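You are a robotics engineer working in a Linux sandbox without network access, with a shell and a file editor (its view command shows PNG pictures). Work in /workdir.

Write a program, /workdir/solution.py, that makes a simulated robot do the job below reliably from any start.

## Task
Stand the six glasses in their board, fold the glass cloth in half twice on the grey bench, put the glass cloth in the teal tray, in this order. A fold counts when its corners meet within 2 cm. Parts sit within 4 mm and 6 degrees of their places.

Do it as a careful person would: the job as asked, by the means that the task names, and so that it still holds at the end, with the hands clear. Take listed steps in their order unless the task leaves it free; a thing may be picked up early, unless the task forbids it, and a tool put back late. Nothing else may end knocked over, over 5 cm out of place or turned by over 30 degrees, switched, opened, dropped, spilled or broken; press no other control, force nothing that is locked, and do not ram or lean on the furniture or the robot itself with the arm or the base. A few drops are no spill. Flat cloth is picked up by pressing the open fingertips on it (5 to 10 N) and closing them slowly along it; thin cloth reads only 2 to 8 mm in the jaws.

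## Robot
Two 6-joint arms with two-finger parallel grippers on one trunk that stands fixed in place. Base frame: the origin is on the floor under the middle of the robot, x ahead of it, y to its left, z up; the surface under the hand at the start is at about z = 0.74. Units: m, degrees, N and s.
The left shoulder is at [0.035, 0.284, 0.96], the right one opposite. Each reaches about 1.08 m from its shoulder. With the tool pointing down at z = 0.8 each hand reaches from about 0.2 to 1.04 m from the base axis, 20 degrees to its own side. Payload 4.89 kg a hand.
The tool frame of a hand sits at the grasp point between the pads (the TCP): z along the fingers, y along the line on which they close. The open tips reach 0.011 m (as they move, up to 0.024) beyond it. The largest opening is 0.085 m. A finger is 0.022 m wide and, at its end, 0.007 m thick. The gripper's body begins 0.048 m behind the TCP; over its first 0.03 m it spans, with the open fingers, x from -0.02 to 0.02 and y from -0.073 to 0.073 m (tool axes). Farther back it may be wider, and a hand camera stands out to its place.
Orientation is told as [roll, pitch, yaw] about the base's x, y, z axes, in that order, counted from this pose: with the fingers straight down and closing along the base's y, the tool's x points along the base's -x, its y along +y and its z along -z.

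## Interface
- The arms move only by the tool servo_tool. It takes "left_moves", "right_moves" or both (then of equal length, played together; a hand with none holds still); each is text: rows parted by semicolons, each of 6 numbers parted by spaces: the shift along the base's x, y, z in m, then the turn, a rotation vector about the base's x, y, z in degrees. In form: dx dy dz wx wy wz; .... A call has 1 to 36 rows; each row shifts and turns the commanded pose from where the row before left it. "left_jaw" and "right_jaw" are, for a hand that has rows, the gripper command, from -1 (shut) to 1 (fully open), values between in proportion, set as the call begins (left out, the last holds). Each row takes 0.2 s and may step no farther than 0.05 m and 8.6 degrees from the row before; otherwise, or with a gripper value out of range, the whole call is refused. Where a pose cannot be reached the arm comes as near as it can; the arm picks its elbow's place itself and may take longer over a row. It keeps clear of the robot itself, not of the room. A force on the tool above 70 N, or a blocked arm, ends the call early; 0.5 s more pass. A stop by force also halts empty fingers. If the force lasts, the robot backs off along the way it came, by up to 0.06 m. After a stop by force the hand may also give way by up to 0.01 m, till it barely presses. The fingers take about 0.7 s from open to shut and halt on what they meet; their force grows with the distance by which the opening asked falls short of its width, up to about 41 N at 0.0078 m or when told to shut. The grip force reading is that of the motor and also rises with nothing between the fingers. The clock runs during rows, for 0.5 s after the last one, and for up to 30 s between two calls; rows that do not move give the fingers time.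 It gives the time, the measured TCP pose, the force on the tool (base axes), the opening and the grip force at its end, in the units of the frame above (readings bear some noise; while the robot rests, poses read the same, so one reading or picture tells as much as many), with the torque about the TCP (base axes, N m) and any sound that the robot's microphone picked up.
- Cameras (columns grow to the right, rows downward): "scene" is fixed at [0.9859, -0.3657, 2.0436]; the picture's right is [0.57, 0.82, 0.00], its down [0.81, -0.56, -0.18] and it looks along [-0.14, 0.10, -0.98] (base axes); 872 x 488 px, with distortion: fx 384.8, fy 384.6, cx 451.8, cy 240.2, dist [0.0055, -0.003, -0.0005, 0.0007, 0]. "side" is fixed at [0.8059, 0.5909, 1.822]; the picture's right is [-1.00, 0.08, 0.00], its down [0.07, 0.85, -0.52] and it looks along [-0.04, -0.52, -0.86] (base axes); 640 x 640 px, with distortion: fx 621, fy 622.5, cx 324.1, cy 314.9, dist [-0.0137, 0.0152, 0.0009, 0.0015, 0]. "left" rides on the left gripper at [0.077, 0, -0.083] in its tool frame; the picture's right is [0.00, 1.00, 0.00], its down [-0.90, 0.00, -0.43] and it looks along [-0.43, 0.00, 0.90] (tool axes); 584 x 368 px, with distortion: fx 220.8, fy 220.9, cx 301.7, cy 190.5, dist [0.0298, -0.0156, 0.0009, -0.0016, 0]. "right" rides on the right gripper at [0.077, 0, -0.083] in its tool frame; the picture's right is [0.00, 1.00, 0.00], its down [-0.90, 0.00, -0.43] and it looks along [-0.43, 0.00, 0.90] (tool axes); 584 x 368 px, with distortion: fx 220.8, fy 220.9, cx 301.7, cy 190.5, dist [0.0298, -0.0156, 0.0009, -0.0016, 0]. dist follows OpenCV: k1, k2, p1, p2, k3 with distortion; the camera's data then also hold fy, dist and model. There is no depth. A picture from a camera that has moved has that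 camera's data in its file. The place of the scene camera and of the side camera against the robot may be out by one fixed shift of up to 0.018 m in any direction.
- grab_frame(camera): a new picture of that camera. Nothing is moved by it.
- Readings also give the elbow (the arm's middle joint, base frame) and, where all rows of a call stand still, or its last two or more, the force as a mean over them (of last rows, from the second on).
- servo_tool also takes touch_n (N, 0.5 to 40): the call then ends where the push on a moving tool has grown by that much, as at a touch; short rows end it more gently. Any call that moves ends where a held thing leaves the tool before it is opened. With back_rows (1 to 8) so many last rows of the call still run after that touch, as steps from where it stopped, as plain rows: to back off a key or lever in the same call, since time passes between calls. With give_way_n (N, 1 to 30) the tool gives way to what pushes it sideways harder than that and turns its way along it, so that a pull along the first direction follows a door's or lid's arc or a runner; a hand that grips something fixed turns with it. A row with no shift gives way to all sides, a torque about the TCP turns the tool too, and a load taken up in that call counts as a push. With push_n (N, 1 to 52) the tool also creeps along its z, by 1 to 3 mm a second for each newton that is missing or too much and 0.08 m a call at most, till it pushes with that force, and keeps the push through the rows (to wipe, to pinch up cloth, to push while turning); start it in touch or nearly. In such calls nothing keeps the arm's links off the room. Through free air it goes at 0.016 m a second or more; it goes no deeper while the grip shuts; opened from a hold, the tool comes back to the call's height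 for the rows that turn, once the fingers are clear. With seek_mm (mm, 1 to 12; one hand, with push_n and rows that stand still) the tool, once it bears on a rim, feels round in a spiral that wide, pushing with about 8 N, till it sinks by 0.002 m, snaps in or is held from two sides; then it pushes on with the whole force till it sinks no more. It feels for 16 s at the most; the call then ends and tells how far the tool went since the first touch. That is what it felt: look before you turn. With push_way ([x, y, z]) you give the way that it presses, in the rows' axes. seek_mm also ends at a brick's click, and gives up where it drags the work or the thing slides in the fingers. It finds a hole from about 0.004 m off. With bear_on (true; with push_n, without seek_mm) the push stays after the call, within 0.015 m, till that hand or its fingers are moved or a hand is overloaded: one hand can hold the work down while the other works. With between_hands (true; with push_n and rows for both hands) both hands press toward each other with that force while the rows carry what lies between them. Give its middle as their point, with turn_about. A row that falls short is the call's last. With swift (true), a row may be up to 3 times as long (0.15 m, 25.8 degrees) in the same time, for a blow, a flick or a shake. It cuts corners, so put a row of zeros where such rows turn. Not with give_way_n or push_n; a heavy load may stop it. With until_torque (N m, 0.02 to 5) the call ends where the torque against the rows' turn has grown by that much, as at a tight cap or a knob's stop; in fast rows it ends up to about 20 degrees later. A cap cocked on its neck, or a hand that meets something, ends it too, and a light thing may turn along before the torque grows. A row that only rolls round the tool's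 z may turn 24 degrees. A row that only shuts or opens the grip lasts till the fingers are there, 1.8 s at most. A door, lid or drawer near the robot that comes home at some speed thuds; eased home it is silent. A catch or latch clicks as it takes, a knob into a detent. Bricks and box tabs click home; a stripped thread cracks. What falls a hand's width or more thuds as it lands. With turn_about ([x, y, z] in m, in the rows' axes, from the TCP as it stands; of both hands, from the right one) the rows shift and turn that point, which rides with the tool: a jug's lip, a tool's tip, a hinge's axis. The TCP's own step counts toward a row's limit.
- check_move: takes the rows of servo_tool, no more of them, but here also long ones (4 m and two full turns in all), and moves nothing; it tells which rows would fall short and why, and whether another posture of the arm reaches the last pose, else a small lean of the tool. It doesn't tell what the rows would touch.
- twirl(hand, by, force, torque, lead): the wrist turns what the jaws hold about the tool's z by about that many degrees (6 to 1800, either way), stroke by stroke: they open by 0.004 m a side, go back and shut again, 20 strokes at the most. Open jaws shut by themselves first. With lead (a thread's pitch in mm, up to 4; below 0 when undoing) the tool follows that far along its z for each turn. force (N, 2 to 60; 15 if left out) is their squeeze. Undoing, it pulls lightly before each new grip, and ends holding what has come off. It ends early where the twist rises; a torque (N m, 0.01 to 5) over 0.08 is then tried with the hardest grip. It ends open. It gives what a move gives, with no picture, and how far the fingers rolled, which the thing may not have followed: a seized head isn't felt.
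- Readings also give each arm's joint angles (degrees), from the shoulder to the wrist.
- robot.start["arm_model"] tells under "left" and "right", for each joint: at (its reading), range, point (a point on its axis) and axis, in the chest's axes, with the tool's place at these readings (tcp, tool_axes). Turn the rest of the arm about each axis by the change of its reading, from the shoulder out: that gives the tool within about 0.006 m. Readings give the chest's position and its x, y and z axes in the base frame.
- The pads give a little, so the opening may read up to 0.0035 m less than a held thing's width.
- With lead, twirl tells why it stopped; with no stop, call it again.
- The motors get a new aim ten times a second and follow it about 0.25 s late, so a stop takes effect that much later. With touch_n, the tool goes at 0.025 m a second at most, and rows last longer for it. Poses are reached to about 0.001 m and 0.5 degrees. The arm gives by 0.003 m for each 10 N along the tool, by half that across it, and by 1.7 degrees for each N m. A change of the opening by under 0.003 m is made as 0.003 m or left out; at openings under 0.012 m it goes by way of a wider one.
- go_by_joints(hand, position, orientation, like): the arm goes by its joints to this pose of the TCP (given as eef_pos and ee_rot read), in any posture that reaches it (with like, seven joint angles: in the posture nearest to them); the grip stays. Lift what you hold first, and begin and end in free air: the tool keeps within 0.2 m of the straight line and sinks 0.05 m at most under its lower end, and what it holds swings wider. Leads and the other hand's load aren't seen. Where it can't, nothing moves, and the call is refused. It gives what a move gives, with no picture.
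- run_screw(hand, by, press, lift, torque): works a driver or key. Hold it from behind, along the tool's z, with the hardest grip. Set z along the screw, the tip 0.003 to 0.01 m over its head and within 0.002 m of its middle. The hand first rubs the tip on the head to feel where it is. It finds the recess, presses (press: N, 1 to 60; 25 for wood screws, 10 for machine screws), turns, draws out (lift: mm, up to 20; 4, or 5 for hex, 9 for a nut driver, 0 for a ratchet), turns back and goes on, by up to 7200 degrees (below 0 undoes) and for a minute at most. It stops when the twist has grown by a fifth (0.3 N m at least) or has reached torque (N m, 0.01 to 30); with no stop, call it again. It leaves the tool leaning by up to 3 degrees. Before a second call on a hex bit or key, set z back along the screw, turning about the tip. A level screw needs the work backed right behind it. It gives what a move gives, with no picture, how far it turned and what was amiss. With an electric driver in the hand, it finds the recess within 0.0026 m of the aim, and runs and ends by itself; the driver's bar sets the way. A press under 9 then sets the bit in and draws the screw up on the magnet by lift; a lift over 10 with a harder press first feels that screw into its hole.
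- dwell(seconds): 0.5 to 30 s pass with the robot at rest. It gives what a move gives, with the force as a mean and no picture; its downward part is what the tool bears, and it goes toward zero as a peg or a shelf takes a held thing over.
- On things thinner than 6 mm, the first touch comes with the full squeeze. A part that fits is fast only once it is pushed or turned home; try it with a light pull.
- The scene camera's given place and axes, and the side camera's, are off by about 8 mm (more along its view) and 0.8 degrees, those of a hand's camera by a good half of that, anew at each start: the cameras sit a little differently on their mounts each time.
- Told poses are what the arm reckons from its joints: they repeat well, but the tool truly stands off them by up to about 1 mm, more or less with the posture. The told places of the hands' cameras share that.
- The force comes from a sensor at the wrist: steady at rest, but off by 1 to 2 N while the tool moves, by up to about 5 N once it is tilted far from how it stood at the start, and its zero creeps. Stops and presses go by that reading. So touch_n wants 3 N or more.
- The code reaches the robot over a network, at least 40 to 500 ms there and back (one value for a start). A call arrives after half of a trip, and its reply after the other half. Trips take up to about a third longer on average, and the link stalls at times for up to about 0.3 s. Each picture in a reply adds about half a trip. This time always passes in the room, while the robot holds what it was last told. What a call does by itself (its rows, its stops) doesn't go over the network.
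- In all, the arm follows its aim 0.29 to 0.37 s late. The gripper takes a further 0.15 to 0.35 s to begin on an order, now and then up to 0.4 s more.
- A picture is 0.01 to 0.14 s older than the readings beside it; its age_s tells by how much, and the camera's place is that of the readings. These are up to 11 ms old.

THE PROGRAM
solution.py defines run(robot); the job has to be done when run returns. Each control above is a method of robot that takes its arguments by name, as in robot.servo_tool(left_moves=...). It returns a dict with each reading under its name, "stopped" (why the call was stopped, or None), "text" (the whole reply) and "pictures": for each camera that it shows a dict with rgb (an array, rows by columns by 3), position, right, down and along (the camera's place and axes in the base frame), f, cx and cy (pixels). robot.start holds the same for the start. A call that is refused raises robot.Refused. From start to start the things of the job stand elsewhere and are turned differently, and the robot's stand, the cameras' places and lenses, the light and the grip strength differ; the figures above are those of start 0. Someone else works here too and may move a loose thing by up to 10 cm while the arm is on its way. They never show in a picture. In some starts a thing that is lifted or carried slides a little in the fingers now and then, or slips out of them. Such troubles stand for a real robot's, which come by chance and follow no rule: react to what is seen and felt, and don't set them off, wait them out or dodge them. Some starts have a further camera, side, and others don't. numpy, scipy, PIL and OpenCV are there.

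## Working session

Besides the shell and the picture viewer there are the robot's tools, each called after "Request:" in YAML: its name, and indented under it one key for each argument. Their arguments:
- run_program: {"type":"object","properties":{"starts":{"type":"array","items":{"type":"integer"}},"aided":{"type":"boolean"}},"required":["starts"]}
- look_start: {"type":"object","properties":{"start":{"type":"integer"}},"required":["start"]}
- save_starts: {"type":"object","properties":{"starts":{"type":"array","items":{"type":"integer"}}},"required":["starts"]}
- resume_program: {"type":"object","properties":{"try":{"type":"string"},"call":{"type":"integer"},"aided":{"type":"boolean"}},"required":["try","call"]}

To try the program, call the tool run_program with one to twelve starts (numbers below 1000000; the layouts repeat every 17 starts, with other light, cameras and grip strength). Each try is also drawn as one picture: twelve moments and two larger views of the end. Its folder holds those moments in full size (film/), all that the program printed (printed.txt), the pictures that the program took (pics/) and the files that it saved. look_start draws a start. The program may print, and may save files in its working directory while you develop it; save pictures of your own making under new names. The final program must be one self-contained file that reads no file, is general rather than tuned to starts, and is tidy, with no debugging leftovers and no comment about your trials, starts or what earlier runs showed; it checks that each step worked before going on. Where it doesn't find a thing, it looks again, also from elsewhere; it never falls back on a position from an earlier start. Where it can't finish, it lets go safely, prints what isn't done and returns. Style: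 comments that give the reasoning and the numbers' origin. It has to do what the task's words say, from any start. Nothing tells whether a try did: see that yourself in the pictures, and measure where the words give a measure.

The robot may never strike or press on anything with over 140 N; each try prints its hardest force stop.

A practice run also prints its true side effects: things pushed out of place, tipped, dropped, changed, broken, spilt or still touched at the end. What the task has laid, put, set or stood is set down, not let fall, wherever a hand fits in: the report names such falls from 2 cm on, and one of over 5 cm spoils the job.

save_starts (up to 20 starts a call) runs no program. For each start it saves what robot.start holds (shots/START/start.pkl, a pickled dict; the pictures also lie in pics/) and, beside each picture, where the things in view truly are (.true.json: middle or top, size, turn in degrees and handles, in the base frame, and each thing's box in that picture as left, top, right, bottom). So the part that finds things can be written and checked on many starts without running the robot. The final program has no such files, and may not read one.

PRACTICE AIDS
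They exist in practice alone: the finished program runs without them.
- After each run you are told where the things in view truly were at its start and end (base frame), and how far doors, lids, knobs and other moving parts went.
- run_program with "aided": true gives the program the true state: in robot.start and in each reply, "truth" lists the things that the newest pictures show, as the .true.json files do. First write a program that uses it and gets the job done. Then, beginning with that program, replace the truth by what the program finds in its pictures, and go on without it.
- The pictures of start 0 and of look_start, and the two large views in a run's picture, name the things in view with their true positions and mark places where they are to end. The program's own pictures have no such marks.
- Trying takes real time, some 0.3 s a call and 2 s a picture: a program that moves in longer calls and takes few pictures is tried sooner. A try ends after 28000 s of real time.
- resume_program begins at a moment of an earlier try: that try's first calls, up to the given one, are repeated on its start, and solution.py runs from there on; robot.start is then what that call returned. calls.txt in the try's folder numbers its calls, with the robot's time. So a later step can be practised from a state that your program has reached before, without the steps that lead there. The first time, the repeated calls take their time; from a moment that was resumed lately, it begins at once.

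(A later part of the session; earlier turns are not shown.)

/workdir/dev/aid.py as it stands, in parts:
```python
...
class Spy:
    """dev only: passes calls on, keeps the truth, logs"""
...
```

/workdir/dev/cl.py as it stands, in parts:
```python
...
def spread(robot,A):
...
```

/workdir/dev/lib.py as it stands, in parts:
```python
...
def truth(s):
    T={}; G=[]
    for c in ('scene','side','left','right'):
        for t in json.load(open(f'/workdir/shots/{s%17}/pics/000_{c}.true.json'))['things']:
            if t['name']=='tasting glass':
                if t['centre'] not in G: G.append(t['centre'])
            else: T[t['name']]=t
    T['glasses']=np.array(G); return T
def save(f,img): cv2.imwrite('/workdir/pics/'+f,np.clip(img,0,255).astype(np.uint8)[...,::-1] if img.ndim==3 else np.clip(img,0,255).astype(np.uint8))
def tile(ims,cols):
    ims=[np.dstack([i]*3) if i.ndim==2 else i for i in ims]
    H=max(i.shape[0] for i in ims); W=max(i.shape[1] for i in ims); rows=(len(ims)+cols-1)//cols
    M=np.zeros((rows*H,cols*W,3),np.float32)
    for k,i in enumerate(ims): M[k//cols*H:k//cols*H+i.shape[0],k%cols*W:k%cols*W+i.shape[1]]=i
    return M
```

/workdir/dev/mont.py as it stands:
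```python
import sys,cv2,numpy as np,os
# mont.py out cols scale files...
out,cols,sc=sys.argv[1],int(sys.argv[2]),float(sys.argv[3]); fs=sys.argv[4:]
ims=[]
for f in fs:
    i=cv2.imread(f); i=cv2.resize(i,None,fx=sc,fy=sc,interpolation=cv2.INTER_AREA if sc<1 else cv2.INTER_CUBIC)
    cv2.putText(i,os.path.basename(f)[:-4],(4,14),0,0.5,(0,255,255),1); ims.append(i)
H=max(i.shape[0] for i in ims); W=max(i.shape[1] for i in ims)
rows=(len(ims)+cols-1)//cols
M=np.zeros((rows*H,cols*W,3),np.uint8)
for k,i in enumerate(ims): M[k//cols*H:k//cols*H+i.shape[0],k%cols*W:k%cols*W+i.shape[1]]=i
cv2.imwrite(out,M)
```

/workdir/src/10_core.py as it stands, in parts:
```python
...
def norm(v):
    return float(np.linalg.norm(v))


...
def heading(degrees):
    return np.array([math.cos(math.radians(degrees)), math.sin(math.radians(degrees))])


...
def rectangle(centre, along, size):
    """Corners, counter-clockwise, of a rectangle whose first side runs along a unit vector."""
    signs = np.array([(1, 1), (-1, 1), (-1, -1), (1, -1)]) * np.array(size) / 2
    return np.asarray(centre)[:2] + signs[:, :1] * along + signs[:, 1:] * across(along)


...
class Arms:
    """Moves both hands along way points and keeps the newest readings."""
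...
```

```bash
cd /workdir && cat src/20_cam.py src/40_glassplan.py; ls src; cat src/0*.py 2>/dev/null; cat dev/lib.py dev/aid.py dev/build.sh
```

```text
# ---------------------------------------------------------------- the cameras

class View:
    """One picture with its camera. mount corrects the told place: a shift and a turn in the camera's axes."""

    def __init__(self, name, picture, mount):
        self.name = name
        self.rgb = np.asarray(picture["rgb"])[..., :3].astype(np.float32)
        self.size = np.array(self.rgb.shape[1::-1])
        self.focal = np.array([picture["f"], picture.get("fy", picture["f"])], float)
        self.centre = np.array([picture["cx"], picture["cy"]], float)
        self.dist = np.array(picture.get("dist", np.zeros(5)), float)
        self.told_place = np.array(picture["position"], float)
        told = np.stack([picture["right"], picture["down"], picture["along"]], 1)
        self.told_axes = Rotation.from_matrix(told).as_matrix()
        self.set_mount(mount)

    def set_mount(self, mount):
        self.place = self.told_place + self.told_axes @ mount[:3]
        self.axes = self.told_axes @ Rotation.from_rotvec(mount[3:]).as_matrix()

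    def project(self, points):
        """Pixels of points; those behind the camera or far outside its field go off the picture."""
        q = (np.asarray(points, float) - self.place) @ self.axes
        depth = np.maximum(q[..., 2], 1e-6)
        x, y = q[..., 0] / depth, q[..., 1] / depth
        r2 = x * x + y * y
        k1, k2, p1, p2, k3 = self.dist
        s = np.minimum(r2, 3.0)
        radial = 1 + s * (k1 + s * (k2 + s * k3))
        pixel = np.stack([x * radial + 2 * p1 * x * y + p2 * (r2 + 2 * x * x),
                          y * radial + p1 * (r2 + 2 * y * y) + 2 * p2 * x * y], -1) * self.focal + self.centre
        return np.where((r2 < 6.0)[..., None], pixel, -1000.0)

    def rays(self, pixels):
        pixels = np.asarray(pixels, float)
        flat = ((pixels - self.centre) / self.focal).reshape(-1, 1, 2)
        flat = cv2.undistortPoints(flat, np.eye(3), self.dist).reshape(pixels.shape)
        return at(flat, 1.0) @ self.axes.T

    def on_plane(self, pixels, z):
        """Where the rays of pixels meet the level plane at height z."""
        ray = self.rays(pixels)
        return self.place[:2] + ray[..., :2] * (z - self.place[2]) / np.minimum(ray[..., 2:], -1e-3)

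    def sample(self, image, pixels):
        """Values of an image of this view at pixels; zero off the picture."""
        pixels = np.asarray(pixels, np.float32)
        flat = pixels.reshape(-1, 2)
        count = len(flat)
        flat = np.vstack([flat, np.zeros((-count % 1024, 2), np.float32)]).reshape(-1, 1024, 2)
        got = cv2.remap(np.asarray(image, np.float32), flat, None, cv2.INTER_LINEAR)
        return got.reshape((-1,) + image.shape[2:])[:count].reshape(pixels.shape[:-1] + image.shape[2:])


class Grid:
    """Square cells on a level plane; an image on it has x down its rows and y along its columns."""

    def __init__(self, low, high, cell):
        self.low, self.cell = np.array(low, float), cell
        self.shape = tuple(np.ceil((np.array(high) - self.low) / cell).astype(int))
        self.xy = np.moveaxis(np.indices(self.shape), 0, -1) * cell + self.low

    def index(self, xy):
        return (np.asarray(xy)[..., :2] - self.low) / self.cell

    def read(self, image, xy, outside=0.0):
        where = np.moveaxis(self.index(xy), -1, 0)
        got = ndimage.map_coordinates(np.asarray(image, np.float32), where.reshape(2, -1), order=1, cval=outside)
        return got.reshape(where.shape[1:])

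    def outline(self, mask):
        """The border of the largest patch of a mask, as points of the plane, counter-clockwise."""
        borders = cv2.findContours(mask.astype(np.uint8), cv2.RETR_EXTERNAL, cv2.CHAIN_APPROX_NONE)[0]
        return max(borders, key=cv2.contourArea)[:, 0, ::-1] * self.cell + self.low

    def fill(self, polygon):
        mask = np.zeros(self.shape, np.uint8)
        cv2.fillPoly(mask, [np.round(self.index(polygon)[:, ::-1] * 16).astype(np.int32)], 1, shift=4)
        return mask.astype(bool)


# ---------------------------------------------------------------- planning the glasses

def box_points(x, y, z, step=0.006):
    """Points that fill a box, given as three (low, high) pairs."""
    ticks = [np.linspace(a, b, max(2, math.ceil((b - a) / step) + 1)) for a, b in (x, y, z)]
    return np.stack(np.meshgrid(*ticks), -1).reshape(-1, 3)


def hand_points(opening):
    """The hand as points in the tool's axes: the description's sizes, the rest judged from pictures."""
    half = opening / 2
    finger = np.vstack([box_points((-0.011, 0.011), (half, half + 0.008), (0.010, 0.022)),
                        box_points((-0.011, 0.011), (half, half + 0.013), (-0.016, 0.010)),
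                        box_points((-0.014, 0.014), (half, half + 0.024), (-0.030, -0.016)),
                        box_points((-0.020, 0.020), (half - 0.01, half + 0.034), (-0.048, -0.030), 0.01)])
    return np.vstack([finger, finger * [1, -1, 1],
                      box_points((-0.02, 0.02), (-0.073, 0.073), (-0.078, -0.048), 0.012),
                      box_points((-0.04, 0.04), (-0.06, 0.06), (-0.13, -0.078), 0.015),
                      box_points((0.052, 0.102), (-0.025, 0.025), (-0.11, -0.063), 0.012)])


def clearance(p, points, glasses):
    """Least distance between the hand at a pose and standing glasses (x, y, rim height)."""
    if not len(glasses):
        return 1.0
    glasses = np.asarray(glasses)
    world = p[:3] + points @ axes(p).T
    aside = np.linalg.norm(world[:, None, :2] - glasses[:, :2], axis=2) - 0.023
    above = world[:, None, 2] - glasses[:, 2]
    return float(np.maximum(aside, above).min())


def glass_pose(xy, foot, yaw, lean):
    """The hand's pose with a glass's rim 4 mm behind the TCP, which leaves 26 mm of pad below the rim."""
    p = pose(xy, foot + 0.06, yaw, lean)
    p[:3] += 0.004 * axes(p)[:, 2]
    return p


def glass_yaws(linkage, xy, foot, lean, others, opening, lift):
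    """The yaws at which the hand reaches a glass here and lift above, each with its clearance."""
    points = hand_points(opening)
    found = []
    for yaw in np.arange(-200.0, 180.0, 5.0):
        p = glass_pose(xy, foot, yaw, lean)
        if linkage.reaches(p, 0.006) and linkage.reaches(raised(p, lift), 0.006):
            found.append((yaw, clearance(p, points, others)))
    return found
10_core.py
20_cam.py
40_glassplan.py
import glob,json,pickle,os,sys
_src=''.join(open(f).read() for f in sorted(glob.glob('/workdir/src/[0-8]*.py')))
exec(compile(_src,'ALLSRC','exec'))
np.set_printoptions(precision=4,suppress=True,linewidth=160)
def loadpic(f):
    p=json.load(open(f[:-4]+'.json')); p['rgb']=cv2.imread(f)[...,::-1].copy(); return p
def loadview(f,mount=None):
    return View(f[:-4].split('_')[-1],loadpic(f),np.zeros(6) if mount is None else mount)
def truth(s):
    T={}; G=[]
    for c in ('scene','side','left','right'):
        for t in json.load(open(f'/workdir/shots/{s%17}/pics/000_{c}.true.json'))['things']:
            if t['name']=='tasting glass':
                if t['centre'] not in G: G.append(t['centre'])
            else: T[t['name']]=t
    T['glasses']=np.array(G); return T
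def save(f,img): cv2.imwrite('/workdir/pics/'+f,np.clip(img,0,255).astype(np.uint8)[...,::-1] if img.ndim==3 else np.clip(img,0,255).astype(np.uint8))
def tile(ims,cols):
    ims=[np.dstack([i]*3) if i.ndim==2 else i for i in ims]
    H=max(i.shape[0] for i in ims); W=max(i.shape[1] for i in ims); rows=(len(ims)+cols-1)//cols
    M=np.zeros((rows*H,cols*W,3),np.float32)
    for k,i in enumerate(ims): M[k//cols*H:k//cols*H+i.shape[0],k%cols*W:k%cols*W+i.shape[1]]=i
    return M


import time, json
np.set_printoptions(precision=4,suppress=True,linewidth=200)
class Spy:
    """dev only: passes calls on, keeps the truth, logs"""
    def __init__(s,r):
        s.r=r; s.start=r.start; s.Refused=r.Refused; s.T={}; s.note(r.start); s.t0=time.time(); s.n=0; s.verbose=False; s.t=0
    def note(s,o):
        if o.get('truth'):
            s.last=o['truth']
            for t in o['truth']: s.T[t['name']]=t
    def __getattr__(s,n):
        f=getattr(s.r,n)
        def g(**k):
            o=f(**k); s.note(o); s.n+=1; s.t=o.get('t') or s.t
            if o.get('stopped') and 'as much as was asked' not in o['stopped']: print('   [%d t=%.1f]'%(s.n,s.t),'STOP',o['stopped'][:110])
            snd=[l for l in o.get('text','').split('\n') if 'sound' in l or 'heard' in l or 'short' in l or 'could not' in l]
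            if snd: print('   [%d]'%s.n,snd)
            return o
        return g
    def things(s,name): return [t for t in s.last if t['name']==name]
def look_pose(target,dist,yaw,pitch=0,row=-0.3,col=0.0):
    p=pose((0,0),0,yaw,pitch); R=axes(p)
    d=unit(np.array([-0.43,0,0.90])+row*np.array([-0.90,0,-0.43])+col*np.array([0,1.,0]))
    p[:3]=np.array(target)-R@(np.array([0.077,0,-0.083])+dist*d); return p
#!/bin/bash
# build.sh extra.py : solution.py = library parts + extra
cd /workdir; cat src/[0-8]*.py "$@" > solution.py; python3 -m py_compile solution.py
```

```bash
cd /workdir && cat dev/cl.py dev/qg.py dev/x.py
```

```text
def tip(w): return float(np.interp(w,[0,0.02,0.043,0.066,0.085],[0.0240,0.0236,0.0217,0.017,0.011]))
def corners(robot,cam='side',tag=''):
    robot.grab_frame(camera=cam); c=robot.T['glass cloth']; C=np.array(c['own_corners'])
    print(tag,'[%d] t=%.0f real=%.0f'%(robot.n,robot.t,time.time()-robot.t0),C.tolist(),'open',c['lies_open'],'top',c['top_z'],{k:v for k,v in c.items() if k not in('name','centre','corners','own_corners','lies_open','top_z','box')},flush=True); return C
def near_yaw(y,ref=0,period=180): return ref+wrap(y-ref,period)
def pinch_pose(A,h,xy,yaw,w,pitch=None):
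    for pt in ([pitch] if pitch is not None else (0,-5,5,-10,10,-15,15,-20,20,-25,25,-30,30)):
        p=pose(xy,TOP+0.004+0.011*abs(math.sin(math.radians(pt))),yaw,pt); p[:3]-=tip(w)*axes(p)[:,2]
        if A.linkage[h].reaches(p) and A.linkage[h].reaches(raised(p,0.05)): break
    return p
def pinch(A,spots,w=0.035,push=6):
    """spots: hand->(xy,yaw,pitch)"""
    P={h:pinch_pose(A,h,s[0],s[1],w,s[2] if len(s)>2 else None) for h,s in spots.items()}
    A.go({h:[A.linkage[h].eased(pose(A.aim[h],max(A.aim[h][2],0.84),A.aim[h][5])),raised(p,0.07),raised(p,0.02),p] for h,p in P.items()},opening={h:w for h in P})
    A.go(P,wait=2,push_n=push)
    A.grip({h:0 for h in P},wait=1,push_n=push); print('  shut',[(h,round(A.measured(h)[2],4),round(A.force(h)[2],1),A.width(h),A.reading[h+'_grasp_force']) for h in P],A.reading['t'])
class Room:
    def __init__(s,T):
        s.g=g=Grid([0.2,-0.9],[1.35,0.8],0.005)
        b=T['grey bench']; bench=g.fill(rectangle(b['top'],heading(b['yaw']),b['size'])); s.edge=b['top'][0]-0.34
        t=T['linen tray']; tray=g.fill(rectangle(t['top'],heading(t['yaw']),(0.23,0.30)))
        d=T['tasting board']; board=g.fill(rectangle(d['centre'],heading(d['yaw']),d['size']))
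        f=bench&~tray&~board
        s.sd=(ndimage.distance_transform_edt(f)-ndimage.distance_transform_edt(~f))*g.cell
    def plan(s,bearings,width,back,lie,cost):
        X=np.stack(np.meshgrid(np.arange(0.5,0.95,0.01),np.arange(-0.35,0.4,0.01)),-1).reshape(-1,2); best=[]
        for b in bearings:
            u=heading(b); P=box_points((-back,lie),(-width/2,width/2),(0,0),0.03)[::2]; P=P[:,:1]*u+P[:,1:2]*across(u)
            m=s.g.read(s.sd,X[:,None]+P,-1).min(1); sc=np.minimum(m,0.04)-cost(X,u,b); k=sc.argmax(); best.append((sc[k],X[k],u,m[k]))
        r=max(best,key=lambda b:b[0]); print('  plan',r[1],bearing(r[2]),'margin %.3f'%r[3]); return r[1],r[2]
def drape(L,h,mu=0.6):
    """horizontal distance from trailing edge to a grip h above the bench"""
    s=np.linspace(1e-4,L,300); a=mu*s; k=np.argmin(abs(s+np.sqrt(h*h+2*a*h)-L)); return s[k]+a[k]*math.acosh(1+h/a[k])
def lay(A,offs,yaws,P,u,L,h_end,slide,speed=0.13):
    hs=np.r_[np.linspace(L-0.012,h_end,9)]
    pts=[(-slide,L+0.025),(-slide,L-0.005)]+[(drape(L,h)-slide*(1-min(1,(k+1)/5)),h) for k,h in enumerate(hs)]
    W={h:[A.linkage[h].eased(pose(P+offs[h]+d*u,TOP+z+0.02,yaws[h])) for d,z in pts] for h in offs}
    A.go({h:w[0] for h,w in W.items()},speed=0.18,wait=3)
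    A.go({h:w[1:] for h,w in W.items()},speed=speed)
def reachcost(X,hand,lim): return np.maximum(0,np.linalg.norm(X-[0.06,0.42*SIDE[hand]],axis=-1)-lim)
def stretch(A,lim,f=2.0):
    u=unit(A.aim['left'][:3]-A.aim['right'][:3]); u6=np.r_[u,0,0,0]; A.go({h:A.aim[h] for h in HANDS},wait=3); f0=(A.force('right')-A.force('left'))@u/2
    while norm(A.aim['left'][:3]-A.aim['right'][:3])<lim:
        A.go({'left':A.aim['left']+0.007*u6,'right':A.aim['right']-0.007*u6},wait=2)
        t=(A.force('right')-A.force('left'))@u/2-f0; d=norm(A.measured('left')[:3]-A.measured('right')[:3]); print('  stretch %.3f %.1f'%(d,t))
        if t>f: break
    return d
def handlook(robot,A,h,target,yaw,dist=0.25):
    A.go({h:A.linkage[h].eased(look_pose(target,dist,yaw))},opening={h:OPEN}); robot.grab_frame(camera=h)
def spread(robot,A):
    room=Room(robot.T)
    C=corners(robot,'scene','heap'); m=np.array(robot.T['glass cloth']['centre'])
    handlook(robot,A,'right',m,0,0.3); C=corners(robot,'scene','heap'); m=np.array(robot.T['glass cloth']['centre'])
    u=unit((m-C[3])[:2]); y=near_yaw(bearing(u))
    pinch(A,{'right':(C[3,:2]+0.02*u,y)})
    P,u=room.plan(range(-130,-60,10),0.16,0.08,0.25,lambda X,u,b:0.3*reachcost(X,'left',0.8)+0.3*reachcost(X-0.08*u,'right',0.85)+0.02*abs(X[:,1]-0.05))
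    A.go({'right':[raised(A.aim['right'],0.12),pose(m,1.05,y),A.linkage['right'].eased(pose(P-0.08*u,1.29,90))],'left':[A.aim['left']]*3},speed=0.2); corners(robot,tag='hang')
    lay(A,{'right':np.zeros(2)},{'right':90},P,u,0.51,0.14,0.08); C=corners(robot,tag='tail')
    u=unit(A.aim['right'][:2]-C[1,:2]); y=near_yaw(bearing(u),-50)
    handlook(robot,A,'left',C[1],y); pinch(A,{'left':(C[1,:2]+0.02*u,y)})
    P,u=room.plan(range(150,215,10),0.28,0.06,0.16,lambda X,u,b:0.3*reachcost(X,'left',0.85)+0.3*reachcost(X,'right',0.85)+0.0002*abs(b-180)+0.02*abs(X[:,1]))
    n=-across(u); yw={'left':bearing(-n),'right':bearing(n)}
    A.go({h:[raised(A.aim[h],0.1),A.linkage[h].eased(pose(P-0.06*u+SIDE[h]*0.22*n,1.06,yw[h]))] for h in HANDS},speed=0.18)
    d=stretch(A,0.52); corners(robot,tag='diag')
    lay(A,{h:SIDE[h]*(d/2-0.006)*n for h in HANDS},yw,P,u,0.245,0.05,0.06); C=corners(robot,tag='flaps'); robot.grab_frame(camera='scene')
    # right holds corner 3, left corner 1; short edges 3-2 and 1-0
    keep,free,k=('right','left',2) if C[2,2]>C[0,2] else ('left','right',0)
    A.go({free:raised(A.aim[free],0.0)},opening={free:0.04},wait=3); A.go({free:raised(A.aim[free],0.1)})
    y=near_yaw(bearing(u),0); handlook(robot,A,free,C[k],y); C=corners(robot,tag='tip')
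    b=unit(unit(C[1,:2]-C[k,:2])+unit(C[3,:2]-C[k,:2])); pinch(A,{free:(C[k,:2]+0.02*b,near_yaw(bearing(b)))})
    cost=lambda X,u,b:0.3*reachcost(X-0.14*across(u),'left',0.85)+0.3*reachcost(X+0.14*across(u),'right',0.85)+0.0002*abs(b-180)+0.02*abs(X[:,1])
    P,u=room.plan(range(135,230,5),0.30,0.05,0.22,cost)
    n=-across(u); yw={'left':bearing(-n)+45,'right':bearing(n)-45}
    A.go({h:[raised(A.aim[h],0.1),A.linkage[h].eased(pose(P-0.05*u+SIDE[h]*0.115*n,1.21,yw[h]))] for h in HANDS},speed=0.18)
    d=stretch(A,0.32); corners(robot,tag='edge')
    lay(A,{h:SIDE[h]*(d/2-0.004)*n for h in HANDS},yw,P,u,0.41,0.10,0.05); C=corners(robot,tag='laid')
    robot.grab_frame(camera='left'); robot.grab_frame(camera='right'); robot.grab_frame(camera='scene')

def quick_glasses(robot,A):
    """dev: aided, low carry; ignores failures"""
    L=A.linkage['left']; h='left'
    A.go({'right':pose((0.45,-0.45),1.05),'left':pose((0.45,0.45),1.05)}); robot.grab_frame(camera='scene')
    G=[np.array(t['centre'][:2]) for t in robot.things('tasting glass')]
    bd=robot.T['tasting board']; c=np.array(bd['centre'][:2]); u=heading(bd['yaw'])
    H=[c+i*0.064*u+j*0.032*across(u) for i in(-1,0,1) for j in(-1,1)]
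    H.sort(key=lambda p:-norm(p-L.base[:2])); placed=[]; fails=0
    while H and G and fails<4:
        hole=H[0]
        g=min(G,key=lambda p:norm(p-c)); G=[p for p in G if p is not g]
        best=None
        for lean in (0,-8,-15,15,20,25,30,35,40,45):
            ys=[(y,cl) for y,cl in glass_yaws(L,hole,0.748,lean,placed,0.053,0.03) if cl>0.004]
            ps=[(y,cl) for y,cl in glass_yaws(L,g,0.74,lean,[at(p,0.8) for p in G]+placed,0.066,0.06) if cl>0.004]
            if ys and ps:
                best=min(((abs(y-y2)+abs(y2-A.aim[h][5])*0.5-10000*min(cl,0.01)-10000*min(cl2,0.01),y,y2,cl,cl2) for y,cl in ys for y2,cl2 in ps)); break
        if best is None: print('NO PLAN',hole); hole=np.array([c[0]-0.1,c[1]+0.17+0.06*fails]); H[0]=hole; G.append(g); fails+=1; continue
        _,yp,yg,cl,cl2=best
        pg=glass_pose(g,0.74,yg,lean)
        A.go({h:[pose(A.aim[h],max(0.87,A.aim[h][2]),A.aim[h][5],A.aim[h][4]),raised(pg,0.075),raised(pg,0.05)]},opening={h:0.066},wait=1)
        for k in range(4):
            robot.grab_frame(camera=h)
            tg=min(robot.things('tasting glass'),key=lambda t:norm(np.array(t['centre'][:2])-g))
            d=norm(np.array(tg['centre'][:2])-g)
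            if d>0.002: print('MOVED',k,g,tg['centre'],robot.t)
            elif k: break
            g=np.array(tg['centre'][:2]); pg=glass_pose(g,0.74,yg,lean); A.go({h:raised(pg,0.035 if d<0.002 else 0.05)},wait=2)
        A.go({h:pg},speed=0.12)
        A.grip({h:0.036},wait=3)
        ph=glass_pose(hole,0.748,yp,lean)
        st=A.go({h:[raised(pg,0.03),raised(ph,0.022)]},speed=0.15) if A.width(h)>0.04 else 'missed'
        if st or A.width(h)<0.04:
            fails+=1; at_=A.measured(h); A.go({h:raised(A.aim[h],0.1)},opening={h:0.066},wait=3); robot.grab_frame(camera=h)
            tg=min(robot.things('tasting glass'),key=lambda t:norm(np.array(t['centre'][:2])-at_[:2])); print('LOST',st,'from',g,'to',hole,'at',at_[:3],tg)
            if tg['tilt']<3 and tg['centre'][2]<0.772: G.append(np.array(tg['centre'][:2]))
            continue
        robot.grab_frame(camera=h); tg=min(robot.things('tasting glass'),key=lambda t:norm(np.array(t['centre'][:2])-hole))
        e=np.array(tg['centre'])-at(hole,0.80)
        if norm(e)>0.002 or tg['tilt']>1: print('INHAND',e,tg['tilt'])
        if norm(np.array(robot.T['tasting board']['centre'][:2])-c)>0.002: print('BOARD MOVED',c,robot.T['tasting board'])
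        A.go({h:raised(ph,-0.004)},speed=0.03,ease=False,touch_n=4)
        A.grip({h:0.053},wait=2)
        A.go({h:raised(A.aim[h],0.05)}); A.resync([h])
        placed.append(at(hole,0.806)); H.pop(0)
    A.go({h:[raised(A.aim[h],0.08),pose((0.45,0.45),1.05)]}); robot.grab_frame(camera='scene')
    print('GLASSES DONE call',robot.n,robot.t,time.time()-robot.t0,[(t['centre'][2],t['tilt']) for t in robot.things('tasting glass')])

def run(robot):
    robot=Spy(robot); A=Arms(robot)
    quick_glasses(robot,A); spread(robot,A)
```

```bash
cd /workdir && ls runs/007_start4 runs/007_start4/film && cat runs/007_start4/printed.txt | cut -c1-300 | head -30; cat runs/007_start5/printed.txt | cut -c1-300| head -30; cat shots/0/pics/000_scene.true.json | head -c 3000
```

```text
runs/007_start4:
calls.txt
film
film.png
pics
printed.txt
solution.py

runs/007_start4/film:
00_0s.png
01_2s.png
02_14s.png
03_21s.png
04_33s.png
05_40s.png
06_55s.png
07_61s.png
08_77s.png
09_85s.png
10_92s.png
11_92s.png
BOARD MOVED [0.838 0.305] {'name': 'tasting board', 'centre': [0.844, 0.306, 0.75], 'size': [0.196, 0.132, 0.02], 'yaw': -96.0, 'tilt': 0, 'foot_top_z': [0.74, 0.76]}
GLASSES DONE call 70 92.1 107.78179168701172 [(0.778, 49), (0.776, 0), (0.778, 47), (0.776, 0), (0.779, 44), (0.776, 0)]
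Traceback (most recent call last):
  File "solution.py", line 488, in run
    quick_glasses(robot,A); spread(robot,A)
                            ~~~~~~^^^^^^^^^
  File "solution.py", line 458, in spread
    room=Room(robot.T)
  File "solution.py", line 429, in __init__
    d=T['tasting board']; board=g.fill(rectangle(d['centre'],heading(d['yaw']),d['size']))
                                       ~~~~~~~~~^^^^^^^^^^^^^^^^^^^^^^^^^^^^^^^^^^^^^^^^^
  File "solution.py", line 77, in rectangle
    signs = np.array([(1, 1), (-1, 1), (-1, -1), (1, -1)]) * np.array(size) / 2
            ~~~~~~~~~~~~~~~~~~~~~~~~~~~~~~~~~~~~~~~~~~~~~~~^~~~~~~~~~~~~~~~
ValueError: operands could not be broadcast together with shapes (4,2) (3,) 
INHAND [-0.0003 -0.0006  0.002 ] 0
BOARD MOVED [0.835 0.333] {'name': 'tasting board', 'centre': [0.851, 0.513, 0.75], 'size': [0.196, 0.132, 0.02], 'yaw': -117.0, 'tilt': 0, 'foot_top_z': [0.74, 0.76]}
   [47] ['heard: crash, crash, crash, thud, thud, thud']
BOARD MOVED [0.835 0.333] {'name': 'tasting board', 'centre': [1.114, 0.895, 0.01], 'size': [0.196, 0.132, 0.02], 'yaw': 142.0, 'tilt': 180, 'foot_top_z': [0.0, 0.02]}
BOARD MOVED [0.835 0.333] {'name': 'tasting board', 'centre': [1.114, 0.895, 0.01], 'size': [0.196, 0.132, 0.02], 'yaw': 142.0, 'tilt': 180, 'foot_top_z': [0.0, 0.02]}
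GLASSES DONE call 70 110.8 110.70335578918457 [(-60.018, 127), (0.76, 85), (0.77, 0), (-59.991, 73), (-60.02, 132), (0.77, 0)]
Traceback (most recent call last):
  File "solution.py", line 488, in run
    quick_glasses(robot,A); spread(robot,A)
                            ~~~~~~^^^^^^^^^
  File "solution.py", line 458, in spread
    room=Room(robot.T)
  File "solution.py", line 429, in __init__
    d=T['tasting board']; board=g.fill(rectangle(d['centre'],heading(d['yaw']),d['size']))
                                       ~~~~~~~~~^^^^^^^^^^^^^^^^^^^^^^^^^^^^^^^^^^^^^^^^^
  File "solution.py", line 77, in rectangle
    signs = np.array([(1, 1), (-1, 1), (-1, -1), (1, -1)]) * np.array(size) / 2
            ~~~~~~~~~~~~~~~~~~~~~~~~~~~~~~~~~~~~~~~~~~~~~~~^~~~~~~~~~~~~~~~
ValueError: operands could not be broadcast together with shapes (4,2) (3,) 
{"time_s": 0.0, "things": [{"name": "tasting board", "centre": [0.894, 0.167, 0.75], "size": [0.196, 0.132, 0.02], "yaw": -154.0, "tilt": 0, "foot_top_z": [0.74, 0.76], "box": [533, 169, 601, 228]}, {"name": "tasting glass", "centre": [0.617, -0.039, 0.77], "size": [0.046, 0.045, 0.06], "yaw": -131.0, "tilt": 0, "foot_top_z": [0.74, 0.8], "box": [468, 157, 480, 174]}, {"name": "tasting glass", "centre": [0.7, 0.235, 0.77], "size": [0.046, 0.045, 0.06], "yaw": 172.0, "tilt": 0, "foot_top_z": [0.74, 0.8], "box": [544, 133, 559, 152]}, {"name": "tasting glass", "centre": [0.541, 0.29, 0.77], "size": [0.046, 0.045, 0.06], "yaw": -137.0, "tilt": 0, "foot_top_z": [0.74, 0.8], "box": [530, 90, 545, 110]}, {"name": "tasting glass", "centre": [0.581, 0.105, 0.77], "size": [0.046, 0.045, 0.06], "yaw": -35.0, "tilt": 0, "foot_top_z": [0.74, 0.8], "box": [495, 127, 509, 145]}, {"name": "tasting glass", "centre": [0.691, 0.316, 0.77], "size": [0.046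, 0.045, 0.06], "yaw": -8.0, "tilt": 0, "foot_top_z": [0.74, 0.8], "box": [560, 119, 577, 137]}, {"name": "tasting glass", "centre": [0.746, -0.007, 0.77], "size": [0.046, 0.045, 0.06], "yaw": -59.0, "tilt": 0, "foot_top_z": [0.74, 0.8], "box": [497, 182, 510, 198]}, {"name": "glass cloth", "centre": [0.657, -0.157, 0.761], "corners": [[0.507, -0.246, 0.744], [0.601, -0.283, 0.751], [0.756, -0.163, 0.756], [0.655, -0.058, 0.755]], "top_z": 0.8, "own_corners": [[0.655, -0.058, 0.755], [0.741, -0.105, 0.742], [0.697, -0.145, 0.794], [0.507, -0.246, 0.744]], "lies_open": 0.26, "box": [408, 175, 479, 221]}, {"name": "grey bench", "top": [0.83, -0.15, 0.74], "size": [1.18, 0.68], "yaw": -90.0}, {"name": "linen tray", "top": [0.722, -0.43, 0.744], "size": [0.224, 0.294], "yaw": -93.0}, {"name": "teal tray", "centre": [0.722, -0.43, 0.752], "size": [0.23, 0.3, 0.025], "yaw": -93.0, "tilt": 0, "foot_top_z": [0.74, 0.765], "box": [347, 201, 448, 309]}]}
```

View /workdir/start0/pics/000_scene.png

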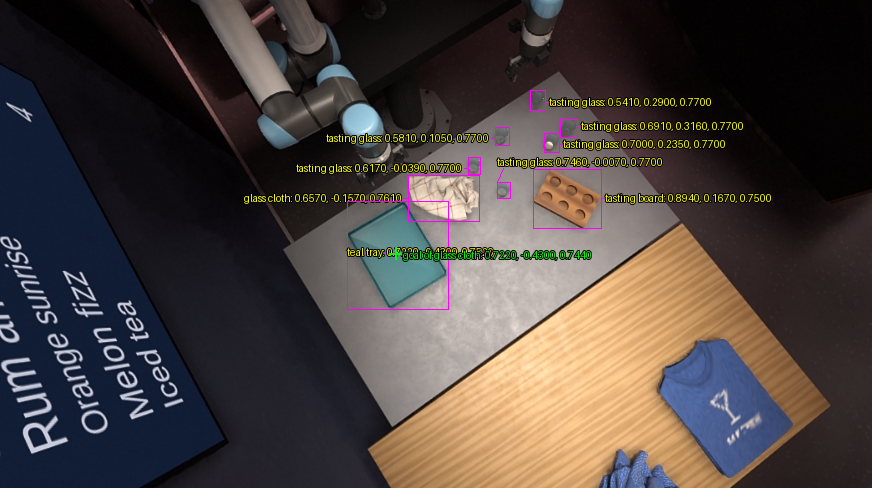

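```bash
cd /workdir && ls runs/007_start5/film; python3 dev/mont.py pics/m.png 3 0.6 runs/007_start4/film/0{2,3,4,5,6,7}* runs/007_start5/film/0{3,4,5}*; sed -n 1,60p runs/007_start4/calls.txt | cut -c1-100 | head -20
```

```text
00_0s.png
01_8s.png
02_21s.png
03_33s.png
04_45s.png
05_56s.png
06_62s.png
07_75s.png
08_87s.png
09_99s.png
10_111s.png
11_111s.png
1 2.3 s servo_tool
2 2.3 s grab_frame
3 5.0 s servo_tool
4 5.1 s grab_frame
5 6.3 s servo_tool
6 6.4 s grab_frame
7 7.5 s servo_tool
8 9.9 s servo_tool
9 12.3 s servo_tool
10 12.4 s grab_frame
11 14.4 s servo_tool
12 15.8 s servo_tool
13 16.8 s servo_tool
14 19.3 s servo_tool
15 19.4 s grab_frame
16 20.6 s servo_tool
17 20.6 s grab_frame
18 21.7 s servo_tool
19 23.6 s servo_tool
20 26.0 s servo_tool
```

View /workdir/pics/m.png

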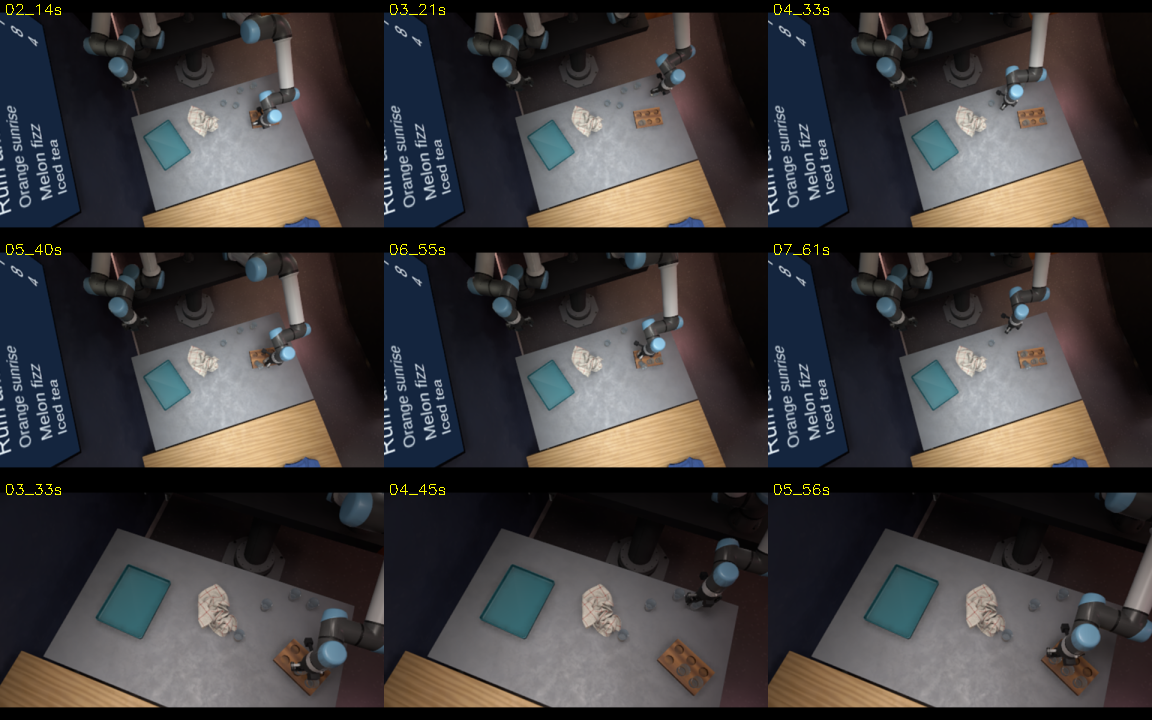

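```bash
cd /workdir && sed -i 's/\* np.array(size) \/ 2/* np.array(size[:2]) \/ 2/' src/10_core.py && cat > dev/mock.py <<'E'
"""dev: kinematic stand-in, to catch plain errors. usage: python3 dev/mock.py [start]"""
import sys,pickle,json,runpy,numpy as np
from scipy.spatial.transform import Rotation as R
sys.path.insert(0,'/workdir/dev')
s=int(sys.argv[1]) if len(sys.argv)>1 else 0
class Mock:
    class Refused(Exception): pass
    def __init__(m):
        m.start=pickle.load(open(f'/workdir/shots/{s}/start.pkl','rb')); T=[]
        for c in ('scene',): T+=json.load(open(f'/workdir/shots/{s}/pics/000_{c}.true.json'))['things']
        m.start['truth']=T; m.o=dict(m.start); m.o['stopped']=None; m.n=0
    def servo_tool(m,**k):
        o=dict(m.o); n=0
        for h in('left','right'):
            if h+'_moves' in k:
                rows=np.array([[float(v) for v in r.split()] for r in k[h+'_moves'].split(';')]); assert len(rows)<=36; n=len(rows)
                assert np.linalg.norm(rows[:,:3],axis=1).max()<=0.0501*(3 if k.get('swift') else 1) and np.linalg.norm(rows[:,3:],axis=1).max()<=8.6*(3 if k.get('swift') else 1),rows
                r=R.from_euler('xyz',o[h+'_ee_rot'],degrees=True)
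                for w in rows[:,3:]: r=R.from_rotvec(w,degrees=True)*r
                o[h+'_eef_pos']=list(np.array(o[h+'_eef_pos'])+rows[:,:3].sum(0)); o[h+'_ee_rot']=list(r.as_euler('xyz',degrees=True))
                if h+'_jaw' in k: o[h+'_grip_width']=max(0.002,(k[h+'_jaw']+1)/2*0.085)
        o['t']+=0.2*n+0.6; m.o=o; m.n+=1; assert m.n<3000; return o
    def dwell(m,seconds): m.o['t']+=seconds; return m.o
    def grab_frame(m,camera): return dict(pictures={camera:m.start['pictures'][camera]},truth=m.start['truth'],stopped=None,text='')
runpy.run_path('/workdir/solution.py')['run'](Mock())
E
cat > dev/x.py <<'E'

def run(robot):
    robot=Spy(robot); A=Arms(robot); robot.grab_frame(camera='scene')
    spread(robot,A)
E
dev/build.sh dev/aid.py dev/cl.py dev/x.py && python3 dev/mock.py 0 | cut -c1-150 | tail -12
```

```text
tip [36] t=49 real=0 [[0.655, -0.058, 0.755], [0.741, -0.105, 0.742], [0.697, -0.145, 0.794], [0.507, -0.246, 0.744]] open 0.26 top 0.8 {}
  shut [('left', np.float64(0.7664), np.float64(0.0), 0.002, 0.1)] 53.00000000000001
  plan [ 0.75 -0.11] 180.0 margin 0.043
  stretch 0.244 0.0
  stretch 0.258 0.0
  stretch 0.272 0.0
  stretch 0.286 0.0
  stretch 0.300 0.0
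  stretch 0.314 0.0
  stretch 0.328 0.0
edge [49] t=67 real=1 [[0.655, -0.058, 0.755], [0.741, -0.105, 0.742], [0.697, -0.145, 0.794], [0.507, -0.246, 0.744]] open 0.26 top 0.8 {}
laid [52] t=73 real=1 [[0.655, -0.058, 0.755], [0.741, -0.105, 0.742], [0.697, -0.145, 0.794], [0.507, -0.246, 0.744]] open 0.26 top 0.8 {}
```

Request:
resume_program:
  try: "runs/004_start0"
  call: 79
  aided: true

```text
start 0: the program ran to its end; ended at 221 s after 55 calls; force stops 0; side effects: glass cloth is still touched; picture: runs/008_start0/film.png
truly, at the start (base frame, m): tasting board middle [0.894, 0.167, 0.75], turned -154.0 degrees; tasting glass middle [0.617, -0.039, 0.77], turned -131.0 degrees; tasting glass middle [0.7, 0.235, 0.77], turned 172.0 degrees; tasting glass middle [0.541, 0.29, 0.77], turned -137.0 degrees; tasting glass middle [0.581, 0.105, 0.77], turned -35.0 degrees; tasting glass middle [0.691, 0.316, 0.77], turned -8.0 degrees; tasting glass middle [0.746, -0.007, 0.77], turned -59.0 degrees; glass cloth middle [0.657, -0.157, 0.761], its own corners [[0.655, -0.058, 0.755], [0.741, -0.105, 0.742], [0.697, -0.145, 0.794], [0.507, -0.246, 0.744]], 26% lying open; grey bench top [0.83, -0.15, 0.74], turned -90.0 degrees; linen tray top [0.722, -0.43, 0.744], turned -93.0 degrees; teal tray middle [0.722, -0.43, 0.752], turned -93.0 degrees
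truly, at the end (base frame, m): tasting board middle [0.894, 0.167, 0.75], turned -154.0 degrees; tasting glass middle [0.851, 0.11, 0.776], turned -131.0 degrees; tasting glass middle [0.966, 0.164, 0.776], turned 170.0 degrees; tasting glass middle [0.823, 0.167, 0.776], turned -137.0 degrees; tasting glass middle [0.88, 0.194, 0.776], turned -35.0 degrees; tasting glass middle [0.909, 0.137, 0.776], turned -8.0 degrees; tasting glass middle [0.937, 0.223, 0.776], turned -59.0 degrees; glass cloth middle [0.592, -0.247, 0.757], its own corners [[0.71, -0.313, 0.741], [0.745, -0.259, 0.741], [0.469, -0.283, 0.702], [0.372, -0.274, 0.847]], 35% lying open; grey bench top [0.83, -0.15, 0.74], turned -90.0 degrees; linen tray top [0.722, -0.43, 0.744], turned -93.0 degrees; teal tray middle [0.722, -0.43, 0.752], turned -93.0 degrees
heap [2] t=0 real=3 [[0.655, -0.058, 0.755], [0.741, -0.105, 0.742], [0.697, -0.145, 0.794], [0.507, -0.246, 0.744]] open 0.26 top 0.8 {}
heap [5] t=134 real=9 [[0.655, -0.058, 0.755], [0.741, -0.105, 0.742], [0.697, -0.145, 0.794], [0.507, -0.246, 0.744]] open 0.26 top 0.8 {}
  shut [('right', np.float64(0.7657), np.float64(5.3), 0.0015, 40.8)] 141.5
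  plan [0.65 0.05] -100.0 margin 0.043
hang [10] t=146 real=66 [[0.667, 0.066, 0.87], [0.719, 0.224, 0.782], [0.637, 0.06, 0.999], [0.667, 0.126, 1.275]] open 0.14 top 1.276 {}
tail [13] t=154 real=108 [[0.566, -0.103, 0.741], [0.675, 0.035, 0.744], [0.567, -0.342, 0.743], [0.57, -0.404, 0.887]] open 0.38 top 0.887 {}
  shut [('left', np.float64(0.7656), np.float64(5.5), 0.0025, 6.2)] 166.8
  plan [0.69 0.  ] 180.0 margin 0.043
  stretch 0.454 -0.2
  stretch 0.468 0.0
  stretch 0.482 0.2
  stretch 0.496 0.5
  stretch 0.510 0.9
  stretch 0.524 1.6
diag [27] t=180 real=210 [[0.733, 0.082, 0.828], [0.749, 0.279, 1.04], [0.755, -0.088, 0.829], [0.749, -0.268, 1.047]] open 0.18 top 1.047 {}
flaps [30] t=185 real=228 [[0.588, 0.096, 0.741], [0.462, 0.273, 0.79], [0.645, -0.092, 0.742], [0.461, -0.262, 0.797]] open 0.48 top 0.797 {}
tip [36] t=192 real=254 [[0.502, -0.305, 0.385], [0.499, -0.185, 0.281], [0.377, -0.287, 0.516], [0.461, -0.263, 0.796]] open 0.12 top 0.796 {}
   [37] ['left hand out of reach, approached as far as the arm can: row 6 (row 6: the arm would meet the other arm; short by 0.03 m and 2.0 degrees)']
  shut [('left', np.float64(0.86), np.float64(5.1), 0.0, 30.5)] 198.1
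  plan [ 0.75 -0.11] 180.0 margin 0.043
  stretch 0.243 -0.0
  stretch 0.257 0.2
  stretch 0.272 0.3
  stretch 0.285 -0.2
  stretch 0.299 0.0
  stretch 0.312 0.1
  stretch 0.327 -0.2
edge [49] t=214 real=307 [[0.773, -0.322, 0.782], [0.811, -0.261, 0.741], [0.734, -0.223, 0.915], [0.796, -0.278, 1.196]] open 0.14 top 1.196 {}
laid [52] t=220 real=333 [[0.71, -0.313, 0.741], [0.745, -0.259, 0.741], [0.468, -0.283, 0.702], [0.372, -0.274, 0.847]] open 0.35 top 0.847 {}
```

```bash
cd /workdir && ls runs/008_start0/pics | grep png | tail -20; python3 dev/mont.py pics/m.png 3 0.75 $(ls runs/008_start0/pics/*side.png | tail -8 | head -6)
```

```text
100_scene.png
101_scene.png
102_scene.png
104_right.png
105_scene.png
111_side.png
115_side.png
117_left.png
131_side.png
134_side.png
135_scene.png
139_left.png
140_side.png
155_side.png
159_side.png
160_left.png
161_right.png
162_scene.png
```

View /workdir/pics/m.png

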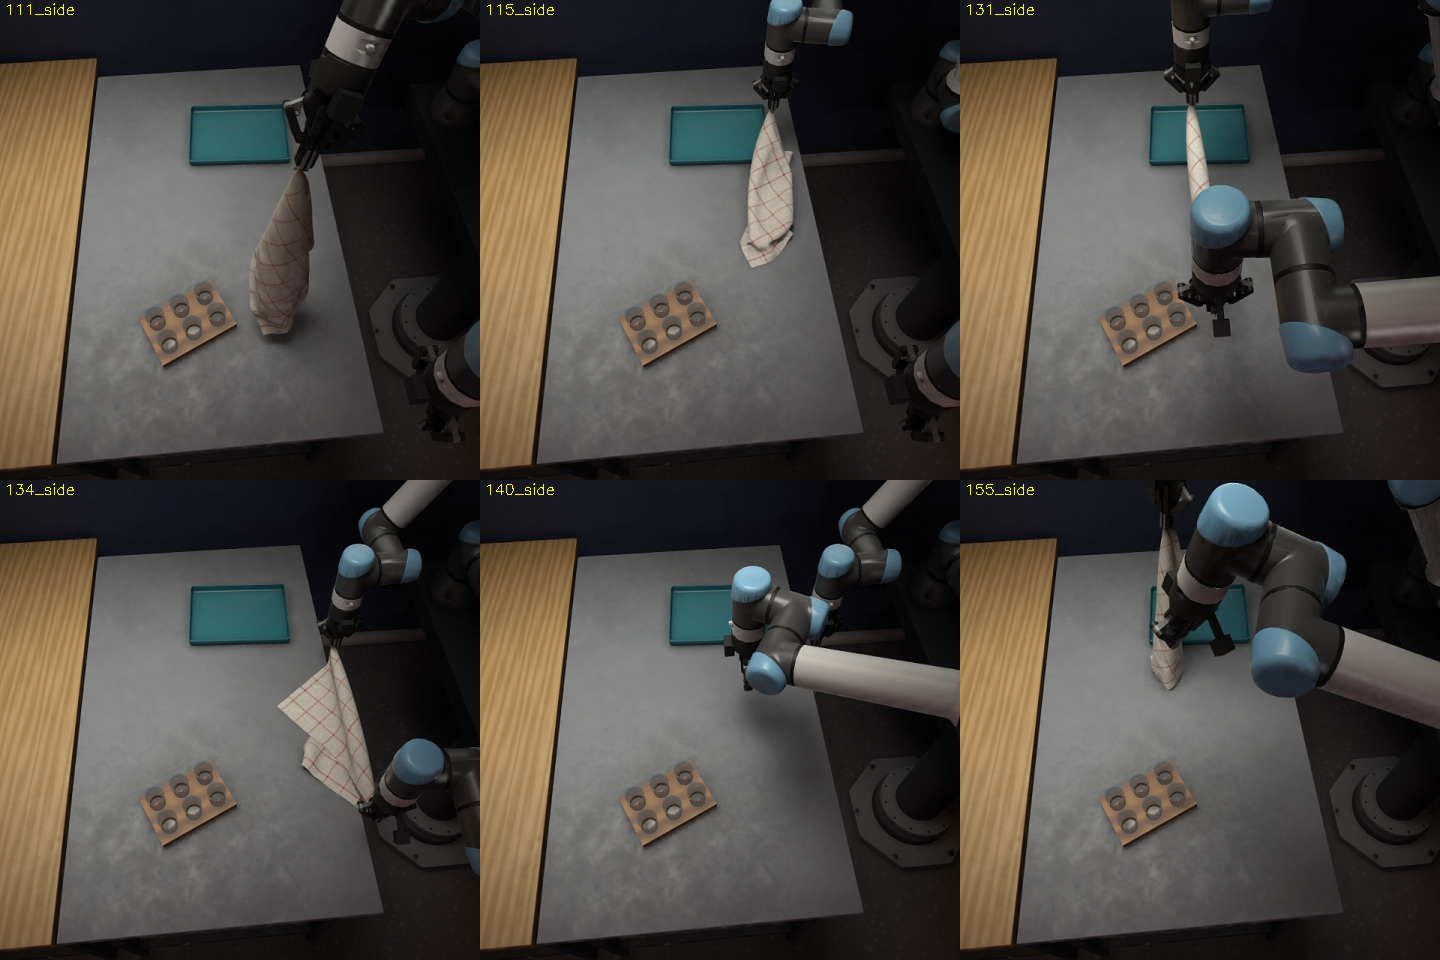

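```bash
cd /workdir && cat > dev/t_lay.py <<'E'
from lib import *
ims=[]
for s in range(17):
    T=truth(s); im=np.full((250,330,3),255,np.uint8)
    P=lambda p:np.round(np.stack([(0.65-np.asarray(p)[...,1])*220,(1.35-np.asarray(p)[...,0])*220],-1)).astype(np.int32)
    b=T['grey bench']; cv2.fillPoly(im,[P(rectangle(b['top'],heading(b['yaw']),b['size']))],(190,190,190))
    t=T['teal tray']; cv2.fillPoly(im,[P(rectangle(t['centre'],heading(t['yaw']+90),(0.30,0.23)))],(0,150,150))
    d=T['tasting board']; cv2.fillPoly(im,[P(rectangle(d['centre'],heading(d['yaw']),d['size']))],(200,120,40))
    for g in T['glasses']: cv2.circle(im,tuple(P(g).tolist()),5,(0,0,255),1)
    c=T['glass cloth']; cv2.polylines(im,[P(c['corners'])],True,(200,0,0))
    for k,q in enumerate(c['own_corners']): cv2.putText(im,str(k),tuple((P(q)+[-3,3]).tolist()),0,0.3,(0,0,0))
    for sd in(1,-1): cv2.circle(im,tuple(P([0.06,0.42*sd]).tolist()),int(0.92*220),(0,160,0),1)
    cv2.putText(im,'%d near %.2f'%(s,b['top'][0]-0.34),(5,240),0,0.5,(0,0,0)); ims.append(im)
    print(s,b['top'][:2],'tray',t['centre'][:2],t['yaw'],'board',d['centre'][:2],d['yaw'],c['lies_open'])
save('m.png',tile(ims,5))
E
cd dev && python3 t_lay.py
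```

```text
0 [0.83, -0.15] tray [0.722, -0.43] -93.0 board [0.894, 0.167] -154.0 0.26
1 [0.78, -0.15] tray [0.743, -0.47] -89.0 board [0.835, 0.023] -95.0 0.24
2 [0.78, 0.05] tray [0.714, -0.316] -113.0 board [0.833, 0.342] 157.0 0.24
3 [0.88, -0.05] tray [0.853, -0.368] -69.0 board [0.916, 0.388] 165.0 0.27Traceback (most recent call last):
  File "/workdir/dev/t_lay.py", line 7, in <module>
    t=T['teal tray']; cv2.fillPoly(im,[P(rectangle(t['centre'],heading(t['yaw']+90),(0.30,0.23)))],(0,150,150))
      ~^^^^^^^^^^^^^
KeyError: 'teal tray'
```

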